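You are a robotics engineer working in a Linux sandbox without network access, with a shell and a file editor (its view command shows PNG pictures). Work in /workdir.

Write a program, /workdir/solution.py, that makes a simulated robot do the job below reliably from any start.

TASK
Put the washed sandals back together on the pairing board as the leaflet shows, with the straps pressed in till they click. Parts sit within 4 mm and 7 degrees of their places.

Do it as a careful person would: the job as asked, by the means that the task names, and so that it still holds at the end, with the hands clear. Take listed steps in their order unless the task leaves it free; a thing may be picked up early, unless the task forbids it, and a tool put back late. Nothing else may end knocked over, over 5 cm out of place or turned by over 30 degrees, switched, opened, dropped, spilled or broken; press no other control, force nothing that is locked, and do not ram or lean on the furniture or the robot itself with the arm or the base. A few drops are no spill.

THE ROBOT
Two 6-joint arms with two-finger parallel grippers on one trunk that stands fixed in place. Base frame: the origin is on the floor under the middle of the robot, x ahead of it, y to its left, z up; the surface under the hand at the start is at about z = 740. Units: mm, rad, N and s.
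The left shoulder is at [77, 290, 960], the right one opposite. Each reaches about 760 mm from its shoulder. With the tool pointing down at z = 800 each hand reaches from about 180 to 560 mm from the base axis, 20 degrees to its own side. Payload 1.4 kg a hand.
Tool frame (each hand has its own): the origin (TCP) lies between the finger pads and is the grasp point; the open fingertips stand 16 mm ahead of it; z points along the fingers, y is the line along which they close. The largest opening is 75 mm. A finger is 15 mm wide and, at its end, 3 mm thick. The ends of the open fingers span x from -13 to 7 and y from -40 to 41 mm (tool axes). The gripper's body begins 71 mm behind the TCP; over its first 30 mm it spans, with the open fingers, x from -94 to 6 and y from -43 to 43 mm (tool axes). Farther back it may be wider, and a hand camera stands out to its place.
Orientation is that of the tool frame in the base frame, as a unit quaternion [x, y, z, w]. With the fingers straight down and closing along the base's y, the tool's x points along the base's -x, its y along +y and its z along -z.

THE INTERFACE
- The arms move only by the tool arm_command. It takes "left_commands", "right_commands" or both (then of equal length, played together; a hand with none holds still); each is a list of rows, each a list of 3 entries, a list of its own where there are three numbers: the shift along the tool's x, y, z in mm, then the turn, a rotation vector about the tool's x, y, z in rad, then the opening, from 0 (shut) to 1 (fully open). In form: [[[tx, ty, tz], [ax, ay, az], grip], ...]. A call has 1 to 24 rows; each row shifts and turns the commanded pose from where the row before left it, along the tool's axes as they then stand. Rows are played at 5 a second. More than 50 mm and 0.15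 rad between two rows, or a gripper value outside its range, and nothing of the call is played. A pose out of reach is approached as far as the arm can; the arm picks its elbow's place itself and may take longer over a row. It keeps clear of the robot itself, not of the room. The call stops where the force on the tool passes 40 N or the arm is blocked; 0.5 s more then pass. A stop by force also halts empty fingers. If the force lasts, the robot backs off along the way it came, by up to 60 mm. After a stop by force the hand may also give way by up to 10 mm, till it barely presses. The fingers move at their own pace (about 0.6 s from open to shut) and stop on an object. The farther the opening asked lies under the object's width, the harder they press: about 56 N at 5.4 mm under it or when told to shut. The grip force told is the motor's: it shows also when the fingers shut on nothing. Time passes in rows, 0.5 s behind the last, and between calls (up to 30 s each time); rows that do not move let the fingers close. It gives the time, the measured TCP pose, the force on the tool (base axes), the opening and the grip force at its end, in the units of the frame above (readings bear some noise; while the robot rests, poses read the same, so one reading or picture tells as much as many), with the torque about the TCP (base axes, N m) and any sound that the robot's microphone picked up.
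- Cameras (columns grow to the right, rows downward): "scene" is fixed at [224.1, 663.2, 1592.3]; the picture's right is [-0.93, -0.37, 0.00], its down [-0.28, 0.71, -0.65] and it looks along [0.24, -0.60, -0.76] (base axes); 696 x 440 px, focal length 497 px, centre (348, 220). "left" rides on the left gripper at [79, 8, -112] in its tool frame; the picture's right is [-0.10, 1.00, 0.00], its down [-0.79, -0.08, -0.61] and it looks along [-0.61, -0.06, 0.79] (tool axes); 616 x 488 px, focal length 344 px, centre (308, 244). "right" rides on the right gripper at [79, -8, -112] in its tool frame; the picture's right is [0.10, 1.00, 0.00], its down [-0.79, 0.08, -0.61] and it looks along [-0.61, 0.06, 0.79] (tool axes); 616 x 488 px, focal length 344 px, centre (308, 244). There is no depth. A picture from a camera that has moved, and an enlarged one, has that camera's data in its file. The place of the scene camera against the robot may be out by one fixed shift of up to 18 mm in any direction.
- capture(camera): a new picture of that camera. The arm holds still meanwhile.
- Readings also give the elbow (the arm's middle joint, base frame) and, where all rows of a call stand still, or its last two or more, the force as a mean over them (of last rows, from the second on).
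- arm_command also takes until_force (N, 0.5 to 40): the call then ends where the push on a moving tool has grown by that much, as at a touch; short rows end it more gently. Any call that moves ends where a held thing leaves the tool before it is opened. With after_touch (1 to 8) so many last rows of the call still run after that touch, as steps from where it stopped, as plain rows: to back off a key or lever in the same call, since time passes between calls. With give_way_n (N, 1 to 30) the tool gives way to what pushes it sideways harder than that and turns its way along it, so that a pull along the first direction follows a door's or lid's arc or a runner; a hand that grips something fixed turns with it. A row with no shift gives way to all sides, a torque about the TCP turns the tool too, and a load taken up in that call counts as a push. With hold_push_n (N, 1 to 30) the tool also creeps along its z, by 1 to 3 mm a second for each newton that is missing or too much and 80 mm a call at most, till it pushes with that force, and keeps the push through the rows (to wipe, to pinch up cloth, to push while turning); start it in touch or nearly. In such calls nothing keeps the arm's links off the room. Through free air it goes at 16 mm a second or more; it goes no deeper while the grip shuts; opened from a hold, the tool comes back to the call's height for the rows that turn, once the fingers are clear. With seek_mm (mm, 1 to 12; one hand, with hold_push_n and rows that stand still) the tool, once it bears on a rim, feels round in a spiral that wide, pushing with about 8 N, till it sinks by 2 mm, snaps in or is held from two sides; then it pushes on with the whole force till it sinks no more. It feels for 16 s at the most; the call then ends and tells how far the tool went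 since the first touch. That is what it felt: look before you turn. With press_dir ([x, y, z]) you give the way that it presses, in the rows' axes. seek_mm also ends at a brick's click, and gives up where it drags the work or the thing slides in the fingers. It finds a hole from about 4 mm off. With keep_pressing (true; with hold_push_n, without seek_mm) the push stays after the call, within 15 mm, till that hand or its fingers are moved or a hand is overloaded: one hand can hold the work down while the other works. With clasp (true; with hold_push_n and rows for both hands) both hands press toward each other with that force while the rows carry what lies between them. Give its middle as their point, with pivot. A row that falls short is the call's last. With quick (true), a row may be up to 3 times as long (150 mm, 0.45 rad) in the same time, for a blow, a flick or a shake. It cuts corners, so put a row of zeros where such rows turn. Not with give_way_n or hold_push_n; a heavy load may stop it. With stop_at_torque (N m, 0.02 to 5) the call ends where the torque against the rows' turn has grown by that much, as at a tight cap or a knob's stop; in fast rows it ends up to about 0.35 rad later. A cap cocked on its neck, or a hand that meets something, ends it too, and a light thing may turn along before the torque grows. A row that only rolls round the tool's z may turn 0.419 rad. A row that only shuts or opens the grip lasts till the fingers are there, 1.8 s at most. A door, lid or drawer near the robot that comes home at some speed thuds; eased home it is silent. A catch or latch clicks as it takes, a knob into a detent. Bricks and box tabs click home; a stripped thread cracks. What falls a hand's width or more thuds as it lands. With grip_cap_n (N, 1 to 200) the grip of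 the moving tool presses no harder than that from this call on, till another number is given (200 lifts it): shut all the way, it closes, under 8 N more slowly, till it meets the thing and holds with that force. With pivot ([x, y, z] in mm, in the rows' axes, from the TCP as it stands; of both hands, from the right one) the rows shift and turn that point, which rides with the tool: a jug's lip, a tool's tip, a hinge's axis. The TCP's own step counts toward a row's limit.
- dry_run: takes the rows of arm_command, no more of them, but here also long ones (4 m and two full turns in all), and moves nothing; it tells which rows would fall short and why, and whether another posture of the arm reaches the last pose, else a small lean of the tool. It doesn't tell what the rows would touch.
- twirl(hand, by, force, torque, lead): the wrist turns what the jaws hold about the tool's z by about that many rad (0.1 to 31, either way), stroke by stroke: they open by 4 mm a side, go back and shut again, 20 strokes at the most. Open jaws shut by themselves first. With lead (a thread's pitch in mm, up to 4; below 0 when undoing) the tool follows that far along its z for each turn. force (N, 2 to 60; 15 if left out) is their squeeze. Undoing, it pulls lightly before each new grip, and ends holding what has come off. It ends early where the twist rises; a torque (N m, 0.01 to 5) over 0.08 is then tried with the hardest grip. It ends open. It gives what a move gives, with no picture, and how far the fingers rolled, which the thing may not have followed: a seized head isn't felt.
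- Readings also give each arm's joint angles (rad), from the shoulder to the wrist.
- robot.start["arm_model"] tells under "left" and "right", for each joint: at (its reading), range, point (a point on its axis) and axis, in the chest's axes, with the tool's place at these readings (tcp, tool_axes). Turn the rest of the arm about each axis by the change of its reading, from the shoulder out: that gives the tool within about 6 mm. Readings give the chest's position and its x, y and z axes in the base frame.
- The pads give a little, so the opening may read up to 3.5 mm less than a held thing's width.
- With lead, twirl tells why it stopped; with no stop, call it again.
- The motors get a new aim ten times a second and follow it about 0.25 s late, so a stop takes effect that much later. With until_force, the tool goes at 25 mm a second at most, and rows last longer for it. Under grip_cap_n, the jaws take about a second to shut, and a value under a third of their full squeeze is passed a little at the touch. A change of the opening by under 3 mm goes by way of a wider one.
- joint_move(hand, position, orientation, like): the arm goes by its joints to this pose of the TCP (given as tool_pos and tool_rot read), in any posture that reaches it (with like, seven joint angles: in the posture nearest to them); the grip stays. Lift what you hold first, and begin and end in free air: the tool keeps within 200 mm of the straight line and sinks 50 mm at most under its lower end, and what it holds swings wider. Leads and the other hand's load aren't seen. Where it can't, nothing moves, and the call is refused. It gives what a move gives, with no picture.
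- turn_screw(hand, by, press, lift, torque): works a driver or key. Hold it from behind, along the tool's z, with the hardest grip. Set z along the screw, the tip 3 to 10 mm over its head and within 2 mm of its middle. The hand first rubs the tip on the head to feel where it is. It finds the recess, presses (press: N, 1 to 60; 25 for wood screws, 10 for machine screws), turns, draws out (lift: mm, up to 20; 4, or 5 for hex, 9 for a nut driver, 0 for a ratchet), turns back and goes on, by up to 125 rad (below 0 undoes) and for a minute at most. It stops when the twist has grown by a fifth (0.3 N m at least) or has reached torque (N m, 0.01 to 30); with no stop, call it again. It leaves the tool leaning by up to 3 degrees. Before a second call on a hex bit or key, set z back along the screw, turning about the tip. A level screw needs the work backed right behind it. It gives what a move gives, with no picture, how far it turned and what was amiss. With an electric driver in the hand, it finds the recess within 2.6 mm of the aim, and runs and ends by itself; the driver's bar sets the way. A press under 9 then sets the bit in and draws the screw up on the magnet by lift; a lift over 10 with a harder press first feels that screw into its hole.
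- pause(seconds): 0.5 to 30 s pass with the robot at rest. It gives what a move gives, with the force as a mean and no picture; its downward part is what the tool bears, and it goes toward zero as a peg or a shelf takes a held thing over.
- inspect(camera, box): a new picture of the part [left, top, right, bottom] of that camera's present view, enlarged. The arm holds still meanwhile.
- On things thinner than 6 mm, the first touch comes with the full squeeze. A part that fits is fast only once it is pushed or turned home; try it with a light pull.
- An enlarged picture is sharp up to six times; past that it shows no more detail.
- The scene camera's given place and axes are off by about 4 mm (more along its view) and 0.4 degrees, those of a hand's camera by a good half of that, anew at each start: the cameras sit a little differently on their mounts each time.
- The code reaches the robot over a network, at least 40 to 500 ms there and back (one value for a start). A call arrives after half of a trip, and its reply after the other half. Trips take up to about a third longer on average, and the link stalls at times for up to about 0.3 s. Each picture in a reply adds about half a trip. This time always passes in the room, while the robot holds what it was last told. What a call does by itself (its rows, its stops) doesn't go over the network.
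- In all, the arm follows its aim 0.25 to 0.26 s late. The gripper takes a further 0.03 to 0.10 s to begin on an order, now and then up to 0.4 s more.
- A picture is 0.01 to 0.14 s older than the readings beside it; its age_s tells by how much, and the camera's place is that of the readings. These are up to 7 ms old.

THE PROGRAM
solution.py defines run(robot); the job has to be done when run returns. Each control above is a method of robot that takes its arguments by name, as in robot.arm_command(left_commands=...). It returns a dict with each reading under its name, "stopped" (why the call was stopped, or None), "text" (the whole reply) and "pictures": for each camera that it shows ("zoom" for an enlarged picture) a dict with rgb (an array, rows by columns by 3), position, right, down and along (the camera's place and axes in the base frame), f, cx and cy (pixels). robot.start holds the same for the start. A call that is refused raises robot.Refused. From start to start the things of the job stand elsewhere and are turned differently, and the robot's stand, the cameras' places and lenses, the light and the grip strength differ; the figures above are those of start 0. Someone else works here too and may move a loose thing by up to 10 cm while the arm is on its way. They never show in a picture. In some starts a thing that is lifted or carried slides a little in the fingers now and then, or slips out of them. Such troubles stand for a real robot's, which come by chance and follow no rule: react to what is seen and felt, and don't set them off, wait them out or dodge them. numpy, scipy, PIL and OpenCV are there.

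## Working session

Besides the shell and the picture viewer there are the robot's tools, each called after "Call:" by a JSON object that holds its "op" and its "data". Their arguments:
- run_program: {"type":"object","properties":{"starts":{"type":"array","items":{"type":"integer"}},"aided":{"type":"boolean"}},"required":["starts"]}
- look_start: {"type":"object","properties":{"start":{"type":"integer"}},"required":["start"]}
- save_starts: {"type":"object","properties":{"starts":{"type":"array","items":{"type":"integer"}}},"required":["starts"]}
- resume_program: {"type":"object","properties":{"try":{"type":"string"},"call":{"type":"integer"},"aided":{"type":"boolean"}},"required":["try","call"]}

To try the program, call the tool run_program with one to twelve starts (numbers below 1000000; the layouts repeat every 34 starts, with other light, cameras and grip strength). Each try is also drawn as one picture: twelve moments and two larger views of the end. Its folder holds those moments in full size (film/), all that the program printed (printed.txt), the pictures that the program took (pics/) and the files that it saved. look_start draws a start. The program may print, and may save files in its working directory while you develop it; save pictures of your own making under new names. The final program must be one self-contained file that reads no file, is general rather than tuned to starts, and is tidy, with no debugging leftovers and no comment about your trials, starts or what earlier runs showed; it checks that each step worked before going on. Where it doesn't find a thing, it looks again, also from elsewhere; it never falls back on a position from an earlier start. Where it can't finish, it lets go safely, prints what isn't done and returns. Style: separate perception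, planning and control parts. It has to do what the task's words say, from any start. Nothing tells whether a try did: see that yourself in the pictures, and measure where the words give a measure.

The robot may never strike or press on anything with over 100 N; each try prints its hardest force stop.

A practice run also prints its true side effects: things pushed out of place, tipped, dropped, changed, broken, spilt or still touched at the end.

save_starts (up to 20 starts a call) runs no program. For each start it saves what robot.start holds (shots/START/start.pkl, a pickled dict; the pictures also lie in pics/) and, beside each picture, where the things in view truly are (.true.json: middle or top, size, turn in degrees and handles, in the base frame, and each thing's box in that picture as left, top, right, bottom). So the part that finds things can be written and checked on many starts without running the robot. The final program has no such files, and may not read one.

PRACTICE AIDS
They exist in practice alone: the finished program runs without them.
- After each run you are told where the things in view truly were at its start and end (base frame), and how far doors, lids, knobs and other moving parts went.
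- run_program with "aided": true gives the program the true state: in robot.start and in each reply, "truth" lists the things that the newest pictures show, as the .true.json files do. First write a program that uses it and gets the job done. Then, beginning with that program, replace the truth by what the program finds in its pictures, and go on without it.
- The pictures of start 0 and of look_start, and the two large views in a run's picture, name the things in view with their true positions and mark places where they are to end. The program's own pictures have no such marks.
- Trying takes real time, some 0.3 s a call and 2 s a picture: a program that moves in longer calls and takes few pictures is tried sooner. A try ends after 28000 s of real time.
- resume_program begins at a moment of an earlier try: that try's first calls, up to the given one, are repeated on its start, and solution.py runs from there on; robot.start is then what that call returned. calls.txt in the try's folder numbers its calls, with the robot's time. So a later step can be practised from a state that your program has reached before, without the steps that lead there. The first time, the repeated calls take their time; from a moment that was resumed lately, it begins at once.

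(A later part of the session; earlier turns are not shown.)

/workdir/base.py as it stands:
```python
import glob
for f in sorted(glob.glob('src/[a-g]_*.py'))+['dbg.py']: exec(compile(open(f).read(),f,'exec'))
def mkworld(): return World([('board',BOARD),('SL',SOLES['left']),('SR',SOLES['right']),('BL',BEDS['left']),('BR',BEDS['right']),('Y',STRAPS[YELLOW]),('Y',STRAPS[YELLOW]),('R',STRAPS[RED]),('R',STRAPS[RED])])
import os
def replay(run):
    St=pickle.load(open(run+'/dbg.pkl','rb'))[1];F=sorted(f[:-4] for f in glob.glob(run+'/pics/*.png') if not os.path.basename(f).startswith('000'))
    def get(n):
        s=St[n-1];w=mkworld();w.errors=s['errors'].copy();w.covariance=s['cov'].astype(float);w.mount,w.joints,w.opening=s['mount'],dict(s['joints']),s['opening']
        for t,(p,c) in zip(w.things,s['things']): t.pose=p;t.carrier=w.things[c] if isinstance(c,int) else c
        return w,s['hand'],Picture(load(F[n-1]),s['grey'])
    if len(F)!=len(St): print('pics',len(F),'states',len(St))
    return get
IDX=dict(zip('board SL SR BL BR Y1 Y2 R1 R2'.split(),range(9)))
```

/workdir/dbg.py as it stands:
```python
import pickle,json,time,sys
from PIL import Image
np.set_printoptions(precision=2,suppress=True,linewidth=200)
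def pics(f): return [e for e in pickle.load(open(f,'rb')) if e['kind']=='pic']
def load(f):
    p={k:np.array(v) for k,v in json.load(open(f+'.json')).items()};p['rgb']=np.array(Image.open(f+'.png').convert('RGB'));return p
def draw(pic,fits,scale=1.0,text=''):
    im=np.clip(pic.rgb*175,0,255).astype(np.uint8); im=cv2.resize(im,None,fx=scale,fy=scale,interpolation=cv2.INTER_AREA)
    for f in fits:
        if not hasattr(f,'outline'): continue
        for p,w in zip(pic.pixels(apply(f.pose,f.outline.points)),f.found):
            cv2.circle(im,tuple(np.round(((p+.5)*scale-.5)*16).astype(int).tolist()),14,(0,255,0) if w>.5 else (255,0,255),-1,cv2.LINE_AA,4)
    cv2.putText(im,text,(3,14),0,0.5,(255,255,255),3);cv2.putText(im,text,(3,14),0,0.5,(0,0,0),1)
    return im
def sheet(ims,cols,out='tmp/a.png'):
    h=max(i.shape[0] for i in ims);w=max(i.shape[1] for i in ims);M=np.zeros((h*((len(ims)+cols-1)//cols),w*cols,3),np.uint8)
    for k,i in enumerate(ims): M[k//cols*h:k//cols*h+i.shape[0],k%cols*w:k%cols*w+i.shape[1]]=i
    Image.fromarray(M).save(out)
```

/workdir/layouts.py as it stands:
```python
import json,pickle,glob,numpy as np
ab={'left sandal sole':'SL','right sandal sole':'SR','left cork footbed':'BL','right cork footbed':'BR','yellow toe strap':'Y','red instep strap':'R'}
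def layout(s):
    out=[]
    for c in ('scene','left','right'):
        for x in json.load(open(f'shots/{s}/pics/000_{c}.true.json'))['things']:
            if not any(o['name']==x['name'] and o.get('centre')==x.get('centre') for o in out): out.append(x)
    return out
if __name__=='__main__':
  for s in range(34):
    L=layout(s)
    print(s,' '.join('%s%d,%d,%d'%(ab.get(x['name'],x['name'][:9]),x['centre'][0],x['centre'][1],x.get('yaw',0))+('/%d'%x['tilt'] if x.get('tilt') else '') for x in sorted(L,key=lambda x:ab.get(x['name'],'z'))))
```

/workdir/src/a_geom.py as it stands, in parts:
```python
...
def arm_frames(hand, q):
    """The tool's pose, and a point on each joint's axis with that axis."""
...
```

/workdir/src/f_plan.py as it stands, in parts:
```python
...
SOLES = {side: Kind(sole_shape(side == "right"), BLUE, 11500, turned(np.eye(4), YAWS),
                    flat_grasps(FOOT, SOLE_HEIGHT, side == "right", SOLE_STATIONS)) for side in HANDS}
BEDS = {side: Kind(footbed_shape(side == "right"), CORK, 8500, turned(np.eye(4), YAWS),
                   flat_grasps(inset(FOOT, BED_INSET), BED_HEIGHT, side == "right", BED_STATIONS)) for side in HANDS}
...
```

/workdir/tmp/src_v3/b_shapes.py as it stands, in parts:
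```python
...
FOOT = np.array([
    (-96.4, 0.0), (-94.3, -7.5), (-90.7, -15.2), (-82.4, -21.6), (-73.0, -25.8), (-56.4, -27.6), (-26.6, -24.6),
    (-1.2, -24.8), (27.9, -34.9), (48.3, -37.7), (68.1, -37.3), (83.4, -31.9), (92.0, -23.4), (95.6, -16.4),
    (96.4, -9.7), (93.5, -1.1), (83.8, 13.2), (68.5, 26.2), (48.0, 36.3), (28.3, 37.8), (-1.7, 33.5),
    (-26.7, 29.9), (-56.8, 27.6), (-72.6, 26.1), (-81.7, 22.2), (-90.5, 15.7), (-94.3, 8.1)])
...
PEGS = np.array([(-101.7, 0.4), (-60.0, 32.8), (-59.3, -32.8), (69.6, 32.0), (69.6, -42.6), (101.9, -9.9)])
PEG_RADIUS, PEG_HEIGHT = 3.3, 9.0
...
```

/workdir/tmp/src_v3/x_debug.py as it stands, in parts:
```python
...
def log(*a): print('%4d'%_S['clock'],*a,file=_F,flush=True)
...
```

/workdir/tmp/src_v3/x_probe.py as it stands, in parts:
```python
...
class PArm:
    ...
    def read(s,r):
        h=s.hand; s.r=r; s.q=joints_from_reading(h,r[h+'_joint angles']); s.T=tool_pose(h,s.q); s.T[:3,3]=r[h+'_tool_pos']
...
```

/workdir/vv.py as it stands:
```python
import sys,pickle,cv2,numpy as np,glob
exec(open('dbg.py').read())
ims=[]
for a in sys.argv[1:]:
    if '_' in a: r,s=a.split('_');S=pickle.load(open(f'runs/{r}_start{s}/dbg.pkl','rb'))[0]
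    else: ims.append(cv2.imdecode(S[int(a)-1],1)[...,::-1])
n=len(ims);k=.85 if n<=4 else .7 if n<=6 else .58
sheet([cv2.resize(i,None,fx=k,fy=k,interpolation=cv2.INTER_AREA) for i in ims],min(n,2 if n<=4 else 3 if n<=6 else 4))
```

Call:
{"op": "run_program", "data": {"starts": [37,44,45,50,52,53,54,55], "aided": true}}

```text
start 37: the program ran to its end; ended at 556 s after 267 calls; force stops 0; side effects: none; picture: runs/024_start37/film.png
truly, at the start (base frame, mm): left sandal sole middle [406.0, 145.0, 748.0], turned 38.0 degrees; left cork footbed middle [422.0, -482.0, 747.0], turned 128.0 degrees; right sandal sole middle [456.0, -246.0, 748.0], turned -2.0 degrees; right cork footbed middle [393.0, 367.0, 747.0], turned 20.0 degrees; yellow toe strap middle [299.0, -198.0, 764.0], turned -1.0 degrees; red instep strap middle [675.0, 230.0, 772.0], turned -138.0 degrees; yellow toe strap middle [298.0, -48.0, 764.0], turned -123.0 degrees; red instep strap middle [620.0, -382.0, 772.0], turned -38.0 degrees; leaflet middle [667.0, -56.0, 883.0], turned -91.0 degrees
truly, at the end (base frame, mm): left sandal sole middle [458.0, 7.0, 760.0], turned 0.0 degrees; left cork footbed middle [459.0, 6.0, 769.0], turned 0.0 degrees; right sandal sole middle [457.0, -109.0, 760.0], turned 0.0 degrees; right cork footbed middle [457.0, -110.0, 769.0], turned 0.0 degrees; yellow toe strap middle [498.0, -109.0, 782.0], turned 0.0 degrees; red instep strap middle [440.0, 7.0, 790.0], turned -179.0 degrees; yellow toe strap middle [499.0, 7.0, 782.0], turned 1.0 degrees; red instep strap middle [439.0, -109.0, 790.0], turned 0.0 degrees; red scrap tray middle [440.0, 600.0, 752.0], turned -90.0 degrees; steel sieve middle [345.0, -685.0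, 748.0], turned -90.0 degrees; red drain bung middle [442.0, -685.0, 760.0], turned -90.0 degrees; wooden draining board middle [490.0, -685.0, 748.0], turned -90.0 degrees; blue roller brush middle [523.0, -685.0, 771.0], turned -90.0 degrees; leaflet middle [669.0, 600.0, 883.0], turned -90.0 degrees
Both sandals are together.

start 44: the program ran to its end; ended at 606 s after 296 calls; force stops 0; side effects: none; picture: runs/024_start44/film.png
truly, at the start (base frame, mm): left sandal sole middle [411.0, 275.0, 748.0], turned 175.0 degrees; left cork footbed middle [457.0, -391.0, 747.0], turned 98.0 degrees; right sandal sole middle [392.0, -175.0, 748.0], turned -25.0 degrees; right cork footbed middle [421.0, 406.0, 747.0], turned 177.0 degrees; yellow toe strap middle [378.0, 113.0, 765.0], turned 4.0 degrees; red instep strap middle [658.0, 368.0, 772.0], turned 67.0 degrees; yellow toe strap middle [344.0, -48.0, 764.0], turned -101.0 degrees; red instep strap middle [616.0, -256.0, 772.0], turned 155.0 degrees; steel sieve middle [395.0, -585.0, 748.0], turned -90.0 degrees; wooden draining board middle [540.0, -585.0, 748.0], turned -90.0 degrees; blue roller brush middle [573.0, -585.0, 771.0], turned -90.0 degrees; leaflet middle [719.0, 57.0, 883.0], turned -91.0 degrees
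truly, at the end (base frame, mm): left sandal sole middle [507.0, 109.0, 760.0], turned 0.0 degrees; left cork footbed middle [508.0, 108.0, 769.0], turned 1.0 degrees; right sandal sole middle [508.0, -9.0, 760.0], turned 0.0 degrees; right cork footbed middle [509.0, -9.0, 769.0], turned 0.0 degrees; yellow toe strap middle [548.0, 109.0, 782.0], turned 0.0 degrees; red instep strap middle [489.0, 108.0, 790.0], turned 1.0 degrees; yellow toe strap middle [549.0, -9.0, 782.0], turned 0.0 degrees; red instep strap middle [490.0, -9.0, 790.0], turned 179.0 degrees; steel sieve middle [395.0, -585.0, 748.0], turned -90.0 degrees; red drain bung middle [492.0, -585.0, 760.0], turned -90.0 degrees; wooden draining board middle [540.0, -585.0, 748.0], turned -90.0 degrees; blue roller brush middle [573.0, -585.0, 771.0], turned -90.0 degrees; red scrap tray middle [490.0, 700.0, 752.0], turned -90.0 degrees
Both sandals are together.

start 45: the program ran to its end; ended at 462 s after 246 calls; force stops 0; side effects: none; picture: runs/024_start45/film.png
truly, at the start (base frame, mm): left sandal sole middle [474.0, 256.0, 748.0], turned 173.0 degrees; left cork footbed middle [410.0, -398.0, 747.0], turned -74.0 degrees; right sandal sole middle [515.0, -183.0, 748.0], turned -10.0 degrees; right cork footbed middle [494.0, 493.0, 747.0], turned 106.0 degrees; yellow toe strap middle [356.0, -156.0, 764.0], turned 3.0 degrees; red instep strap middle [645.0, 406.0, 772.0], turned -148.0 degrees; yellow toe strap middle [343.0, 54.0, 764.0], turned 24.0 degrees; red instep strap middle [567.0, -328.0, 772.0], turned 36.0 degrees; red scrap tray middle [490.0, 700.0, 752.0], turned -90.0 degrees
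truly, at the end (base frame, mm): left sandal sole middle [507.0, 109.0, 760.0], turned 0.0 degrees; left cork footbed middle [506.0, 108.0, 769.0], turned 0.0 degrees; right sandal sole middle [509.0, -7.0, 760.0], turned 0.0 degrees; right cork footbed middle [508.0, -6.0, 769.0], turned 0.0 degrees; yellow toe strap middle [550.0, -7.0, 782.0], turned 0.0 degrees; red instep strap middle [488.0, 109.0, 790.0], turned -180.0 degrees; yellow toe strap middle [547.0, 109.0, 782.0], turned -180.0 degrees; red instep strap middle [491.0, -7.0, 790.0], turned 180.0 degrees; steel sieve middle [395.0, -585.0, 748.0], turned -90.0 degrees; red drain bung middle [492.0, -585.0, 760.0], turned -90.0 degrees; wooden draining board middle [540.0, -585.0, 748.0], turned -90.0 degrees; blue roller brush middle [573.0, -585.0, 771.0], turned -90.0 degrees; red scrap tray middle [490.0, 700.0, 752.0], turned -90.0 degrees
Both sandals are together.

start 50: the program ran to its end; ended at 669 s after 277 calls; force stops 0; side effects: none; picture: runs/024_start50/film.png
truly, at the start (base frame, mm): left sandal sole middle [568.0, 165.0, 748.0], turned -3.0 degrees; left cork footbed middle [499.0, -436.0, 747.0], turned 2.0 degrees; right sandal sole middle [578.0, -252.0, 748.0], turned -166.0 degrees; right cork footbed middle [579.0, 277.0, 747.0], turned 0.0 degrees; yellow toe strap middle [405.0, 70.0, 764.0], turned -143.0 degrees; red instep strap middle [428.0, 410.0, 772.0], turned -151.0 degrees; yellow toe strap middle [385.0, -111.0, 764.0], turned 21.0 degrees; red instep strap middle [409.0, -205.0, 772.0], turned -85.0 degrees; red scrap tray middle [540.0, 600.0, 752.0], turned -90.0 degrees
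truly, at the end (base frame, mm): left sandal sole middle [560.0, 7.0, 760.0], turned 0.0 degrees; left cork footbed middle [559.0, 6.0, 769.0], turned 0.0 degrees; right sandal sole middle [558.0, -109.0, 760.0], turned 0.0 degrees; right cork footbed middle [557.0, -109.0, 769.0], turned 0.0 degrees; yellow toe strap middle [600.0, 7.0, 782.0], turned 180.0 degrees; red instep strap middle [541.0, 7.0, 790.0], turned 180.0 degrees; yellow toe strap middle [599.0, -108.0, 782.0], turned 180.0 degrees; red instep strap middle [540.0, -109.0, 790.0], turned 0.0 degrees; steel sieve middle [445.0, -685.0, 748.0], turned -90.0 degrees; red scrap tray middle [540.0, 600.0, 752.0], turned -90.0 degrees; red drain bung middle [542.0, -685.0, 760.0], turned -90.0 degrees
right instep strap: the right sole is not seen in its place
Both sandals are together.

start 52: the program ran to its end; ended at 595 s after 278 calls; force stops 0; side effects: none; picture: runs/024_start52/film.png
truly, at the start (base frame, mm): left sandal sole middle [484.0, 161.0, 748.0], turned -3.0 degrees; left cork footbed middle [367.0, -510.0, 747.0], turned -103.0 degrees; right sandal sole middle [495.0, -275.0, 748.0], turned 4.0 degrees; right cork footbed middle [611.0, 279.0, 747.0], turned -176.0 degrees; yellow toe strap middle [349.0, 200.0, 764.0], turned 0.0 degrees; red instep strap middle [480.0, 422.0, 772.0], turned 141.0 degrees; yellow toe strap middle [329.0, -173.0, 764.0], turned 36.0 degrees; red instep strap middle [466.0, -387.0, 772.0], turned 16.0 degrees; red scrap tray middle [490.0, 600.0, 752.0], turned -90.0 degrees; leaflet middle [717.0, -44.0, 883.0], turned -92.0 degrees
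truly, at the end (base frame, mm): left sandal sole middle [508.0, 8.0, 760.0], turned 0.0 degrees; left cork footbed middle [508.0, 7.0, 769.0], turned 0.0 degrees; right sandal sole middle [508.0, -109.0, 760.0], turned 1.0 degrees; right cork footbed middle [508.0, -108.0, 769.0], turned 1.0 degrees; yellow toe strap middle [549.0, 8.0, 782.0], turned 0.0 degrees; red instep strap middle [490.0, 8.0, 790.0], turned 0.0 degrees; yellow toe strap middle [549.0, -109.0, 782.0], turned 1.0 degrees; red instep strap middle [490.0, -110.0, 790.0], turned -179.0 degrees; red scrap tray middle [490.0, 600.0, 752.0], turned -90.0 degrees; steel sieve middle [395.0, -685.0, 748.0], turned -90.0 degrees; red drain bung middle [492.0, -685.0, 760.0], turned -90.0 degrees; wooden draining board middle [540.0, -685.0, 748.0], turned -90.0 degrees; blue roller brush middle [573.0, -685.0, 771.0], turned -90.0 degrees
left sole: it is not where it was seen before
Both sandals are together.

start 53: the program ran to its end; ended at 515 s after 265 calls; force stops 0; side effects: none; picture: runs/024_start53/film.png
truly, at the start (base frame, mm): left sandal sole middle [426.0, 148.0, 748.0], turned -8.0 degrees; left cork footbed middle [417.0, -514.0, 747.0], turned -118.0 degrees; right sandal sole middle [511.0, -310.0, 748.0], turned 7.0 degrees; right cork footbed middle [403.0, 360.0, 747.0], turned -81.0 degrees; yellow toe strap middle [338.0, 27.0, 764.0], turned -18.0 degrees; red instep strap middle [644.0, 164.0, 772.0], turned -34.0 degrees; yellow toe strap middle [358.0, -144.0, 764.0], turned 32.0 degrees; red instep strap middle [340.0, -334.0, 772.0], turned -25.0 degrees; red scrap tray middle [490.0, 550.0, 752.0], turned -90.0 degrees; leaflet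 middle [725.0, -110.0, 883.0], turned -90.0 degrees
truly, at the end (base frame, mm): left sandal sole middle [508.0, -43.0, 760.0], turned 0.0 degrees; left cork footbed middle [508.0, -44.0, 769.0], turned 0.0 degrees; right sandal sole middle [509.0, -158.0, 760.0], turned 0.0 degrees; right cork footbed middle [508.0, -159.0, 769.0], turned 0.0 degrees; yellow toe strap middle [549.0, -43.0, 782.0], turned 0.0 degrees; red instep strap middle [490.0, -43.0, 790.0], turned 0.0 degrees; yellow toe strap middle [550.0, -158.0, 782.0], turned -180.0 degrees; red instep strap middle [491.0, -158.0, 790.0], turned -180.0 degrees; red scrap tray middle [490.0, 550.0, 752.0], turned -90.0 degrees; steel sieve middle [395.0, -735.0, 748.0], turned -90.0 degrees; red drain bung middle [492.0, -735.0, 760.0], turned -90.0 degrees
Both sandals are together.

start 54: the program ran to its end; ended at 594 s after 306 calls; force stops 0; side effects: none; picture: runs/024_start54/film.png
truly, at the start (base frame, mm): left sandal sole middle [392.0, 331.0, 748.0], turned 146.0 degrees; left cork footbed middle [472.0, -302.0, 747.0], turned -171.0 degrees; right sandal sole middle [424.0, -111.0, 748.0], turned -13.0 degrees; right cork footbed middle [469.0, 528.0, 747.0], turned 17.0 degrees; yellow toe strap middle [295.0, 37.0, 764.0], turned -169.0 degrees; red instep strap middle [550.0, 309.0, 772.0], turned -31.0 degrees; yellow toe strap middle [279.0, -69.0, 764.0], turned 9.0 degrees; red instep strap middle [615.0, -158.0, 772.0], turned 115.0 degrees; steel sieve middle [345.0, -535.0, 748.0], turned -90.0 degrees; wooden draining board middle [490.0, -535.0, 748.0], turned -90.0 degrees; blue roller brush middle [523.0, -535.0, 771.0], turned -90.0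 degrees; leaflet middle [669.0, 100.0, 883.0], turned -90.0 degrees; leaflet middle [669.0, -540.0, 883.0], turned -90.0 degrees
truly, at the end (base frame, mm): left sandal sole middle [456.0, 158.0, 760.0], turned 0.0 degrees; left cork footbed middle [455.0, 158.0, 769.0], turned 0.0 degrees; right sandal sole middle [459.0, 42.0, 760.0], turned 0.0 degrees; right cork footbed middle [459.0, 41.0, 769.0], turned -1.0 degrees; yellow toe strap middle [497.0, 158.0, 782.0], turned 180.0 degrees; red instep strap middle [438.0, 158.0, 790.0], turned 180.0 degrees; yellow toe strap middle [500.0, 42.0, 782.0], turned -1.0 degrees; red instep strap middle [441.0, 42.0, 790.0], turned 180.0 degrees; steel sieve middle [345.0, -535.0, 748.0], turned -90.0 degrees; red drain bung middle [442.0, -535.0, 760.0], turned -90.0 degrees; wooden draining board middle [490.0, -535.0, 748.0], turned -90.0 degrees; blue roller brush middle [523.0, -535.0, 771.0], turned -90.0 degrees; red scrap tray middle [440.0, 750.0, 752.0], turned -90.0 degrees; leaflet middle [669.0, -540.0, 883.0], turned -90.0 degrees
left sole: it is not between the fingers
right instep strap: the right sole is not seen in its place
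Both sandals are together.

start 55: the program ran to its end; ended at 812 s after 426 calls; force stops 1, the hardest at 40 N; side effects: none; picture: runs/024_start55/film.png
truly, at the start (base frame, mm): left sandal sole middle [458.0, 173.0, 748.0], turned 8.0 degrees; left cork footbed middle [438.0, -521.0, 747.0], turned 150.0 degrees; right sandal sole middle [469.0, -299.0, 748.0], turned 89.0 degrees; right cork footbed middle [490.0, 385.0, 747.0], turned 20.0 degrees; yellow toe strap middle [357.0, -13.0, 764.0], turned -4.0 degrees; red instep strap middle [690.0, 290.0, 772.0], turned -24.0 degrees; yellow toe strap middle [348.0, -306.0, 764.0], turned -176.0 degrees; red instep strap middle [642.0, -362.0, 772.0], turned 178.0 degrees
truly, at the end (base frame, mm): left sandal sole middle [508.0, 8.0, 760.0], turned -1.0 degrees; left cork footbed middle [509.0, 8.0, 769.0], turned -1.0 degrees; right sandal sole middle [510.0, -110.0, 760.0], turned 0.0 degrees; right cork footbed middle [510.0, -109.0, 769.0], turned 0.0 degrees; yellow toe strap middle [549.0, 8.0, 782.0], turned -1.0 degrees; red instep strap middle [490.0, 8.0, 790.0], turned 0.0 degrees; yellow toe strap middle [551.0, -110.0, 782.0], turned -180.0 degrees; red instep strap middle [492.0, -110.0, 790.0], turned -180.0 degrees; red scrap tray middle [490.0, 600.0, 752.0], turned -90.0 degrees; steel sieve middle [395.0, -685.0, 748.0], turned -90.0 degrees; red drain bung middle [492.0, -685.0, 760.0], turned -90.0 degrees; wooden draining board middle [540.0, -685.0, 748.0], turned -90.0 degrees; blue roller brush middle [573.0, -685.0, 771.0], turned -90.0 degrees
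right sole: the board is not seen in its place
right instep strap: it is not between the fingers
right instep strap, letting go: the right arm did not get there: stopped in row 19 (right hand): the arm was blocked; the commanded pose is now the measured one
right instep strap: the left arm did not get there: stopped in row 1 (left hand): the force on the tool passed its limit at 40 N (the readings are from after the stop); the commanded pose is now the measured one
right instep strap: the left arm did not get there: left hand out of reach, approached as far as the arm can: row 6 (row 6: the arm would meet the robot's body; short by 6.0 mm and 0.0 rad)
right instep strap, letting go: the left arm did not get there: left hand out of reach, approached as far as the arm can: row 3 (row 3: the arm would meet the robot's body; short by 5.0 mm and 0.0 rad)
right instep strap, letting go: the left arm did not get there: left hand out of reach, approached as far as the arm can: row 2 (row 2: the arm would meet the robot's body; short by 6.0 mm and 0.0 rad)
right instep strap, letting go: the left arm did not get there: left hand out of reach, approached as far as the arm can: row 1 (row 1: the arm would meet the robot's body; short by 6.0 mm and 0.017 rad)
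Both sandals are together.
```

```bash
cd /workdir && grep -v "^ *[0-9]* *p[0-9]* . \(board\|[BYS][LR12]\) [01]\.[6-90]" runs/024_start55/log.txt | sed -n '/PUT_IN R/,$p' | grep -v "line_up\|drag\|sits\|   p[0-9]* load" | cut -c1-125 | head -48; grep -B4 "board is not seen" runs/024_start55/log.txt | cut -c1-100; for s in 50 54; do grep -B4 "sole is not seen" runs/024_start$s/log.txt | cut -c1-100; done
```

```text
 454 PUT_IN R2 True sssDbP/ [ 0.  0.  0.  0.  0. -0.]
 454 PICK R1 right cost 5.4 final 1 at -1 lean 7 cant -22 tw 0 from 671,-339,-0 to 509,-91,2
 470       p84 r R1 0.94/77 [ 5.6  2.   2.  -0.5 -0.5  0.4] 
 474       p85 r R1 0.90/87 [10.2 -0.2  1.6 -0.3  0.3  0. ] 
 479       p86 r R1 0.18/17 [-0.4 -5.8 -5.1 -0.   0.2 -1.5] UNSEEN
 479     forget R1 reach_round
 479 MISHAP p86 it is not between the fingers
 487 TOLD right stopped in row 19 (right hand): the arm was blocked; the commanded pose is now the measured one ['stopped in 
 488 MISHAP p86 the right arm did not get there: stopped in row 19 (right hand): the arm was blocked; the commanded pose is n
 500    p87 found R1 [ 699.6 -340.7  754. ] yaw 180 tilt 90 share 0.85
 500 PICK R1 right cost 11.9 final 0 at 15 lean 44 cant 0 tw 0 from 668,-341,180 to 445,186,-165
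 506       p88 r R1 0.92/148 [ 1.1  0.6  5.9  0.4  0.4 -0. ] 
 510       p89 r R1 0.73/105 [-0.3 -0.9  0.5  0.7 -0.1 -0.1] 
 514   in hand [-0.8 -0.8  2.  -0.9  0.   0.8] width 3.4 reaches 1
 527     forget R1 put_down
 533    p92 found R1 [476.3 194.5 754. ] yaw -164 tilt 90 share 0.89
 533 PICK R1 left cost 3.5 final 0 at 15 lean 5 cant -0 tw 0 from 446,186,-164 to 451,-266,150
 550       p93 l R1 0.99/122 [-0.6  0.4 -6.3 -0.1 -0.4 -0.3] 
 554       p94 l R1 0.98/126 [-0.5  1.4 -1.9 -0.  -0.1 -0.2] 
 557       p95 l R1 0.95/125 [-0.2  0.4 -0.4 -0.1 -0.1 -0.1] 
 559 TOLD left stopped in row 1 (left hand): the force on the tool passed its limit at 40 N (the readings are from after the 
 560 MISHAP p95 the left arm did not get there: stopped in row 1 (left hand): the force on the tool passed its limit at 40 N 
 565 PICK R1 left cost 3.5 final 0 at 15 lean 5 cant -0 tw 0 from 442,187,-164 to 429,-287,135
 568       p96 l R1 0.99/133 [ 0.8  3.3 -1.1  0.   0.1 -0.1] 
 572       p97 l R1 0.95/132 [-1.   1.7 -1.8 -0.  -0.2  0.1] 
 576   SLID p98 load R1 0.99/127 [ 1.   3.1  0.1  2.  -0.9  0.2] 
 576   in hand [-0.   2.7  0.1  2.  -0.9 -0.1] width 8.0 reaches 1
 589     forget R1 put_down
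 593 TOLD left None ["left hand out of reach, approached as far as the arm can: row 6 (row 6: the arm would meet the robot's 
 594 MISHAP p99 the left arm did not get there: left hand out of reach, approached as far as the arm can: row 6 (row 6: the a
 598 TOLD left None ["left hand out of reach, approached as far as the arm can: row 3 (row 3: the arm would meet the robot's 
 598 MISHAP p99 the left arm did not get there: left hand out of reach, approached as far as the arm can: row 3 (row 3: the a
 601 TOLD left None ["left hand out of reach, approached as far as the arm can: row 2 (row 2: the arm would meet the robot's 
 601 MISHAP p99 the left arm did not get there: left hand out of reach, approached as far as the arm can: row 2 (row 2: the a
 605 TOLD left None ["left hand out of reach, approached as far as the arm can: row 1 (row 1: the arm would meet the robot's 
 605 MISHAP p99 the left arm did not get there: left hand out of reach, approached as far as the arm can: row 1 (row 1: the a
 624       p101 r R2 0.97/140 [ 0.9  0.3 -0.4 -0.4 -0.1  0.1] 
 624 CHECK views 3 empty ['right instep strap']
 629    p103 found R1 [ 428.6 -290.5  771.6] yaw 135 tilt 0 share 0.83
 629 PICK R1 right cost 0.4 final 1 at -0 lean 14 cant 0 tw 0 from 429,-290,135 to 509,-89,-178
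 635       p104 r R1 0.91/63 [ 2.5  0.8 -0.4  0.5 -0.1 -0.2] 
 639       p105 r R1 0.98/55 [ 2.5 -1.  -1.4  0.1 -0.1  0.1] 
 644   in hand [ 1.6  0.9  1.2  1.2 -1.6 -1. ] width 27.4 reaches 1
 659     p110 dip_in [-0.4 -0.9  1.4 -0.5  0.2 -0. ] feet 1.1..1.8
 688     p115 dip_in [-0.6 -1.2  5.5 -0.8  0.6  0. ] feet 4.9..6.2
 712     p119 dip_in [-0.3 -1.1  4.3 -1.2  0.4 -0.2] feet 3.5..5.1
 745     p125 dip_in [-0.6 -1.5  3.4 -1.4  0.1 -0.1] feet 2.5..4.3
 765     p128 dip_in [-0.3 -1.4  1.6 -1.6  0.4 -0.1] feet 0.5..2.7
 104   in hand [-0.3 -0.3 -0.5  0.4 -0.1 -0.4] width 53.9 reaches 1
 112       p19 r board 0.61/109 [ 6.  -0.4  3.   0.3 -0.5  0.1] UNSEEN
 112       p19 load SR 0.91/202 [ 0.1  0.  -0.3  0.  -0.1 -0. ] 
 112       p19 r board 0.61/109 [ 6.  -0.4  3.   0.3 -0.5  0.1] UNSEEN
 112 MISHAP p19 the board is not seen in its place
 563       p85 load R1 0.89/69 [-0.2  0.4  0.2  0.2  0.1 -0.1] 
 568       p86 r SR 0.57/101 [ 0.9 -2.4 -0.2  0.1 -0.1 -0.2] UNSEEN
 568       p86 load R1 0.88/114 [ 0.1 -0.1  0.4 -0.2 -0.1 -0. ] 
 568       p86 r SR 0.55/99 [ 0.9 -2.4 -0.2  0.1 -0.1 -0.2] UNSEEN
 568 MISHAP p86 the right sole is not seen in its place
 506   in hand [ 4.   2.2 -2.3  0.3 -3.3 -0. ] width 27.2 reaches 1
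 514       p98 r SR 0.00/0 [-1.3 -0.6 -1.2 -0.1  0.2  0. ] UNSEEN
 514       p98 load R2 0.92/77 [ 0.1 -0.2  0.1 -0.4 -0.2  0. ] 
 514       p98 r SR 0.00/0 [-1.3 -0.6 -1.2 -0.1  0.2  0. ] UNSEEN
 514 MISHAP p98 the right sole is not seen in its place
```

```bash
cd /workdir && python3 vv.py 024_55 84 85 86 95 99 024_54 98; python3 - <<'EOF'
exec(open('base.py').read())
np.set_printoptions(precision=2,suppress=True,linewidth=200)
St=pickle.load(open('runs/024_start55/dbg.pkl','rb'))
for n in (83,84,85,86,87,95,99,100):
    s=St[1][n-1];h='right' if n<90 else 'left';q=s['joints'][h];T,P,_=arm_frames(h,q)
    print(n,q,T[:3,3].round(),'pts',P[2:5].round().tolist(),[(t['centre'],t.get('tilt')) for t in (St[2][n] or []) if 'instep' in t['name'] and t['centre'][2]<785])
EOF
grep PUT_IN runs/024_start55/log.txt | tail -1 | cut -c1-150
```

```text
83 [-0.62 -0.08  1.96  1.05  0.   -0.01] [ 271. -450.  962.] pts [[59.0, -300.0, 1223.0], [265.0, -445.0, 1207.0], [277.0, -454.0, 1134.0]] [([642.0, -362.0, 772.0], 0)]
84 [-0.07  1.07  0.8   0.97  0.13 -1.6 ] [ 636. -361.  842.] pts [[310.0, -317.0, 1088.0], [562.0, -333.0, 1075.0], [584.0, -335.0, 1004.0]] [([642.0, -362.0, 772.0], 0)]
85 [-0.06  1.26  0.61  0.98  0.12 -1.61] [ 654. -359.  795.] pts [[331.0, -316.0, 1042.0], [582.0, -331.0, 1028.0], [604.0, -332.0, 957.0]] [([642.0, -362.0, 772.0], 0)]
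86 [-0.06  1.46  0.29  1.16  0.12 -1.6 ] [ 650. -358.  766.] pts [[342.0, -316.0, 988.0], [593.0, -331.0, 1003.0], [610.0, -332.0, 931.0]] [([672.0, -364.0, 754.0], 90)]
87 [-0.1   0.65  1.31  0.79  0.02 -0.07] [ 537. -347.  894.] pts [[238.0, -318.0, 1171.0], [487.0, -343.0, 1133.0], [515.0, -345.0, 1065.0]] [([672.0, -364.0, 754.0], 90)]
95 [-0.33  0.92  1.34  0.83 -0.07  1.03] [492. 180. 768.] pts [[278.0, 226.0, 1120.0], [493.0, 152.0, 1011.0], [497.0, 151.0, 937.0]] [([467.0, 176.0, 754.0], 90)]
99 [-1.21  1.28  1.29 -0.91  0.28  1.57] [ 381. -301.  842.] pts [[157.0, 45.0, 1036.0], [221.0, -126.0, 862.0], [247.0, -195.0, 855.0]] []
100 [ 0.66 -0.04  1.97  1.02 -0.06  0.06] [271. 454. 949.] pts [[67.0, 306.0, 1224.0], [265.0, 459.0, 1193.0], [276.0, 468.0, 1120.0]] [([401.0, -305.0, 772.0], 0)]
 797 PUT_IN R1 True ssDbPPPPPssssDbPPPPPsssDbPPPPPsssssDbPPPPPssDbPPPPPsDbPPPPP/ [ 0. -0. -0.  0. -0. -0.]
```

View /workdir/tmp/a.png

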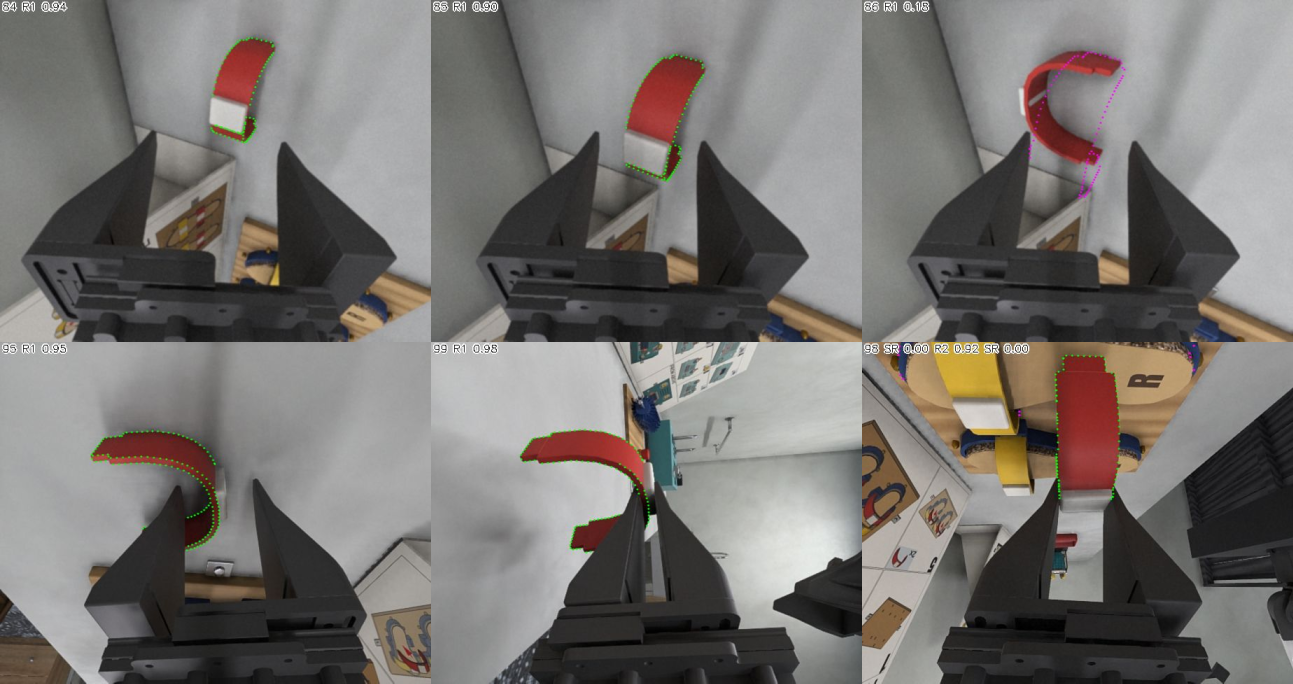

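```bash
cd /workdir && cat > tmp/clk.py <<'EOF'
import glob,re,pickle
import numpy as np
rows=[]
for r in sorted(glob.glob('runs/02[234]_*')):
    T=pickle.load(open(r+'/dbg.pkl','rb'))[2];d=[]
    for l in open(r+'/log.txt'):
        if ' PICK ' in l: d=[];pk=re.search(r'PICK (\w+) (\w).*lean (\S+) cant (\S+)',l).groups()
        if ' dip_in ' in l: d.append((int(re.search(r'p(\d+)',l)[1]),[float(x) for x in re.search(r'\[(.*)\]',l)[1].split()]))
        if 'PUT_IN' in l and l.split()[2][0] in 'YR':
            for (n,e),seq in zip(d,re.findall('D[bP]*',l.split()[4])):
                t=[x for x in T[n] if ('toe' if pk[0][0]=='Y' else 'instep') in x['name'] and x['centre'][2]>778]
                t=max(t,key=lambda x:(x['centre'][2],x['tilt'])) if t else {}
                rows.append((seq.count('P'),r[5:8]+r[14:],pk,n,e,t.get('tilt'),t.get('centre',[0,0,0])[2]))
ok=np.array([r[4] for r in rows if r[0]==1]);print(len(ok),'mean',ok.mean(0).round(1),'abs',abs(ok).mean(0).round(1),'max',abs(ok).max(0).round(1))
print([ (r[4][1],r[4][3]) for r in rows if r[0]==1 and abs(r[4][1])>0.8])
for r in rows:
    if r[0]>1: print(*r)
EOF
python3 tmp/clk.py; python3 vv.py 024_55 110 115 128
```

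```text
70 mean [-0.4  0.1  5.1  0.2  0.1  0. ] abs [0.5 0.4 5.1 0.5 0.3 0.2] max [1.  1.1 8.4 1.7 1.  0.8]
[(1.1, 1.7)]
2 02235 ('R2', 'l', '35', '10') 107 [-0.8, -0.1, 7.4, 1.6, 0.2, -0.1] 1 799.0
3 02242 ('Y2', 'r', '35', '-15') 104 [-0.1, -0.5, 4.2, -1.0, 0.1, -0.1] 1 787.0
4 02243 ('Y2', 'l', '35', '5') 67 [-0.1, 0.9, 4.2, 0.7, -1.8, 0.0] 2 787.0
4 02243 ('Y2', 'l', '35', '5') 79 [-0.2, 0.6, 0.7, 0.7, -1.6, -0.2] 2 783.0
4 02243 ('Y2', 'l', '35', '5') 85 [0.0, 0.7, 3.8, 0.2, -2.3, -0.2] 2 786.0
2 02243 ('R2', 'r', '7', '-22') 105 [-0.8, -0.3, 4.3, -0.4, 0.3, 0.0] 2 795.0
2 02249 ('Y1', 'r', '28', '-5') 79 [-0.8, 0.6, 2.1, 0.3, 0.1, 0.6] 1 784.0
4 02249 ('R1', 'r', '21', '0') 104 [-0.0, -0.9, 5.1, 0.3, -0.5, 0.0] 3 795.0
3 02249 ('R1', 'r', '21', '0') 107 [-0.4, -1.1, 3.5, -0.3, 0.3, -0.2] 2 794.0
2 02256 ('Y2', 'r', '35', '-15') 85 [0.1, -0.3, 6.7, -0.7, 0.1, -0.1] 1 790.0
2 02256 ('R1', 'r', '35', '-5') 108 [-0.9, 0.5, 7.1, -0.3, 0.4, 0.2] 0 798.0
4 02267 ('R2', 'r', '14', '0') 137 [-0.6, -0.9, 4.1, -0.6, 0.3, -0.1] 1 795.0
4 02267 ('R2', 'r', '14', '0') 139 [-0.5, -0.8, 4.4, -0.5, 0.2, -0.2] 2 795.0
4 02372 ('Y1', 'r', '35', '-15') 58 [-0.3, -0.6, 5.3, -1.8, 0.1, -0.2] 0 788.0
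2 02372 ('R2', 'r', '35', '-5') 77 [-0.7, -0.3, 4.0, -0.4, 0.1, 0.0] 1 795.0
6 02376 ('R2', 'r', '7', '-22') 132 [-1.0, -1.0, 4.7, -1.5, 0.6, -0.0] 3 797.0
5 02383 ('R1', 'r', '21', '0') 105 [-0.2, -1.0, 6.4, -0.1, 0.3, -0.1] 3 797.0
2 02450 ('Y2', 'r', '35', '-22') 64 [-0.4, -0.5, 6.8, -1.5, 0.0, 0.0] 0 790.0
2 02454 ('R2', 'r', '21', '0') 106 [-0.6, -0.6, 4.8, 0.3, 0.3, -0.1] 1 795.0
5 02455 ('R1', 'r', '14', '0') 110 [-0.4, -0.9, 1.4, -0.5, 0.2, -0.0] 2 792.0
5 02455 ('R1', 'r', '14', '0') 115 [-0.6, -1.2, 5.5, -0.8, 0.6, 0.0] 2 796.0
5 02455 ('R1', 'r', '14', '0') 119 [-0.3, -1.1, 4.3, -1.2, 0.4, -0.2] 2 795.0
5 02455 ('R1', 'r', '14', '0') 125 [-0.6, -1.5, 3.4, -1.4, 0.1, -0.1] 2 794.0
5 02455 ('R1', 'r', '14', '0') 128 [-0.3, -1.4, 1.6, -1.6, 0.4, -0.1] 2 792.0
5 02455 ('R1', 'r', '14', '0') 130 [-0.5, -1.0, 5.8, -1.3, 0.0, 0.1] 2 796.0
```

View /workdir/tmp/a.png

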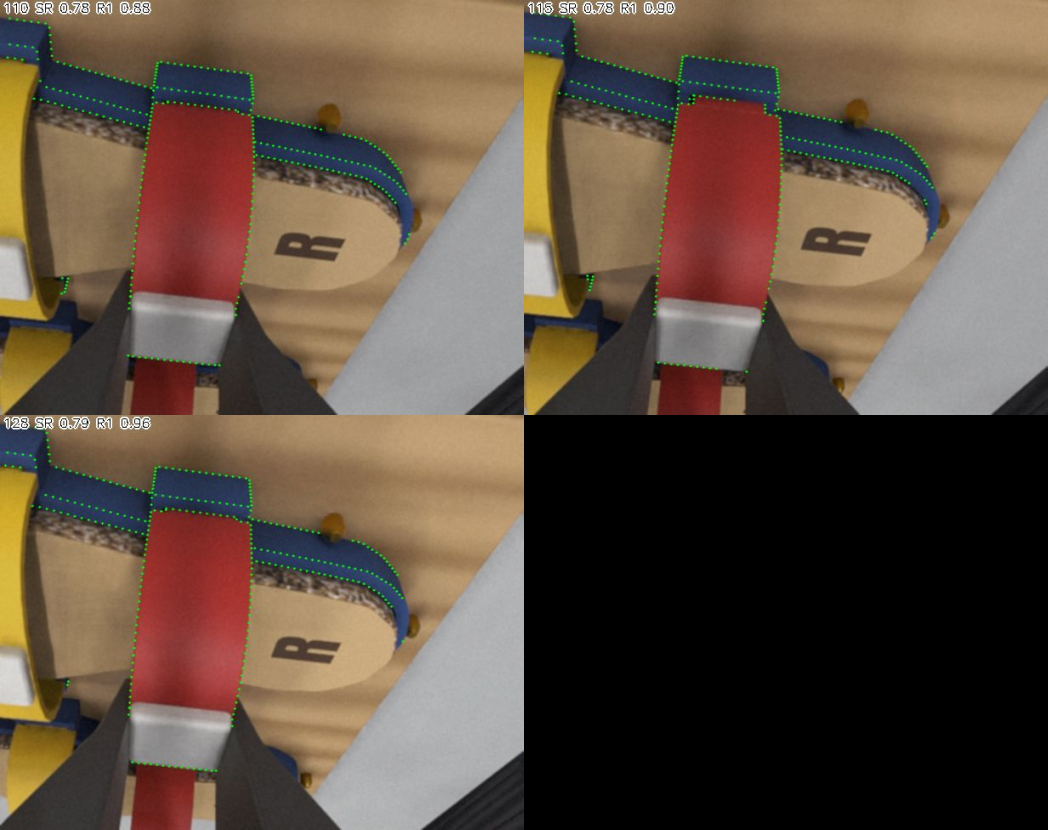

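```bash
cd /workdir && cat > tmp/cen.py <<'EOF'
import glob,re,pickle,sys
import numpy as np
from layouts import ab
B=pickle.load(open('boards.pkl','rb'));E={'low':[],'top':[],'bed':[]};tr=[];stage={}
for r in sorted(glob.glob('runs/%s_*'%sys.argv[1])):
    T=pickle.load(open(r+'/dbg.pkl','rb'))[2];b=B[int(r.split('start')[1])%34];n=0;k=None;line='';cnt={'SL':0,'SR':0}
    def true(k,n):
        t=[x for x in T[n] if ab.get(x['name'])==k]
        return np.array(t[0]['centre'][:2])-(b[0]-1,b[1]+(58.2 if k[1]=='L' else -58.2)) if t else None
    for l in open(r+'/log.txt'):
        m=re.search(r' p(\d+) . (S[LR])',l)
        if m: n,k=int(m[1]),m[2]
        if 'centred' in l or re.search('sits S',l):
            e=np.array([float(x) for x in re.search(r'\[(.*)\]',l)[1].split()]);t=true(k,n)
            if t is None: continue
            E['low' if 'centred' in l else 'top'].append(np.r_[e[:2]-t,e[2]])
            if 'centred' in l: line+=' %s %.1f,%.1f/%.0f,%.0f'%(k,*e[:2],*t);stage.setdefault('centred',[]).append(t)
        if 'PUT_IN' in l and 'True' in l and l.split()[2][0] in 'SB' and true(k,n) is not None: stage.setdefault(l.split()[2][0],[]).append(true(k,n))
    if len(sys.argv)>2: print(r[5:],line)
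for k,v in list(E.items())+list(stage.items()):
    if v: print(k,len(v),np.mean(v,0).round(2),np.std(v,0).round(2))
EOF
python3 tmp/cen.py "02[34]"; python3 tmp/cen.py 024 1 | head -8; grep -n "^SEAT\|^PEGS" src/b_shapes.py; python3 - <<'EOF'
exec(open('/workdir/base.py').read())
print(SOLES['left'].middle,BEDS['left'].middle,FOOT[:,0].min(),FOOT[:,0].max(),PEGS,PEG_RADIUS)
EOF
```

```text
low 63 [0.52 0.15 1.15] [0.44 0.63 0.19]
top 80 [0.15 0.1  1.2 ] [0.47 0.32 0.27]
S 32 [-0.91 -0.16] [0.84 0.79]
B 32 [-0.97 -0.22] [0.88 0.95]
centred 63 [-1.   -0.21] [0.91 0.84]
024_start37  SL -0.7,-1.2/-1,-1 SR -0.8,0.4/-1,0 SL -1.2,0.4/-1,-1 SR 0.2,1.9/0,0
024_start44  SL -1.1,0.7/-2,1 SR -1.5,-1.3/-1,-1 SL -1.3,1.1/-2,1 SR -0.9,-1.3/-1,-1
024_start45  SL -1.7,0.4/-2,-0 SR -0.0,2.4/0,2 SL -1.9,1.0/-3,1 SR 0.3,0.9/0,1
024_start50  SL 1.3,-1.1/1,-1 SR -0.7,-0.0/-1,0 SL 1.2,-0.6/1,-1 SR -0.4,-0.3/-1,0
024_start52  SL -1.0,-0.8/-1,-0 SR -0.3,-1.0/-1,-1 SL -0.6,0.6/-1,-0 SR -0.3,-1.1/-1,-1
024_start53  SL -0.4,-0.4/-1,-1 SR 0.1,-0.2/0,0 SL -0.1,-0.4/-1,-1 SR 0.3,-0.1/0,0
024_start54  SL -2.1,-0.2/-3,-0 SR -0.8,0.2/-1,-1 SL -2.3,0.1/-3,-0 SR 0.2,-0.4/0,0
024_start55  SL -0.2,-0.2/-1,-0 SR 1.1,-0.8/-1,-1 SL -0.3,-0.3/-1,-0 SR 1.6,-1.2/1,-2
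25:SEAT = np.array([0.45, 58.2])
26:PEGS = np.array([(-101.7, 0.4), (-60.0, 32.8), (-59.3, -32.8), (69.6, 32.0), (69.6, -42.6), (101.9, -9.9)])
[0.  0.  7.8] [0.04 0.04 6.97] -96.4 96.4 [[-101.7    0.4]
 [ -60.    32.8]
 [ -59.3  -32.8]
 [  69.6   32. ]
 [  69.6  -42.6]
 [ 101.9   -9.9]] 3.3
```

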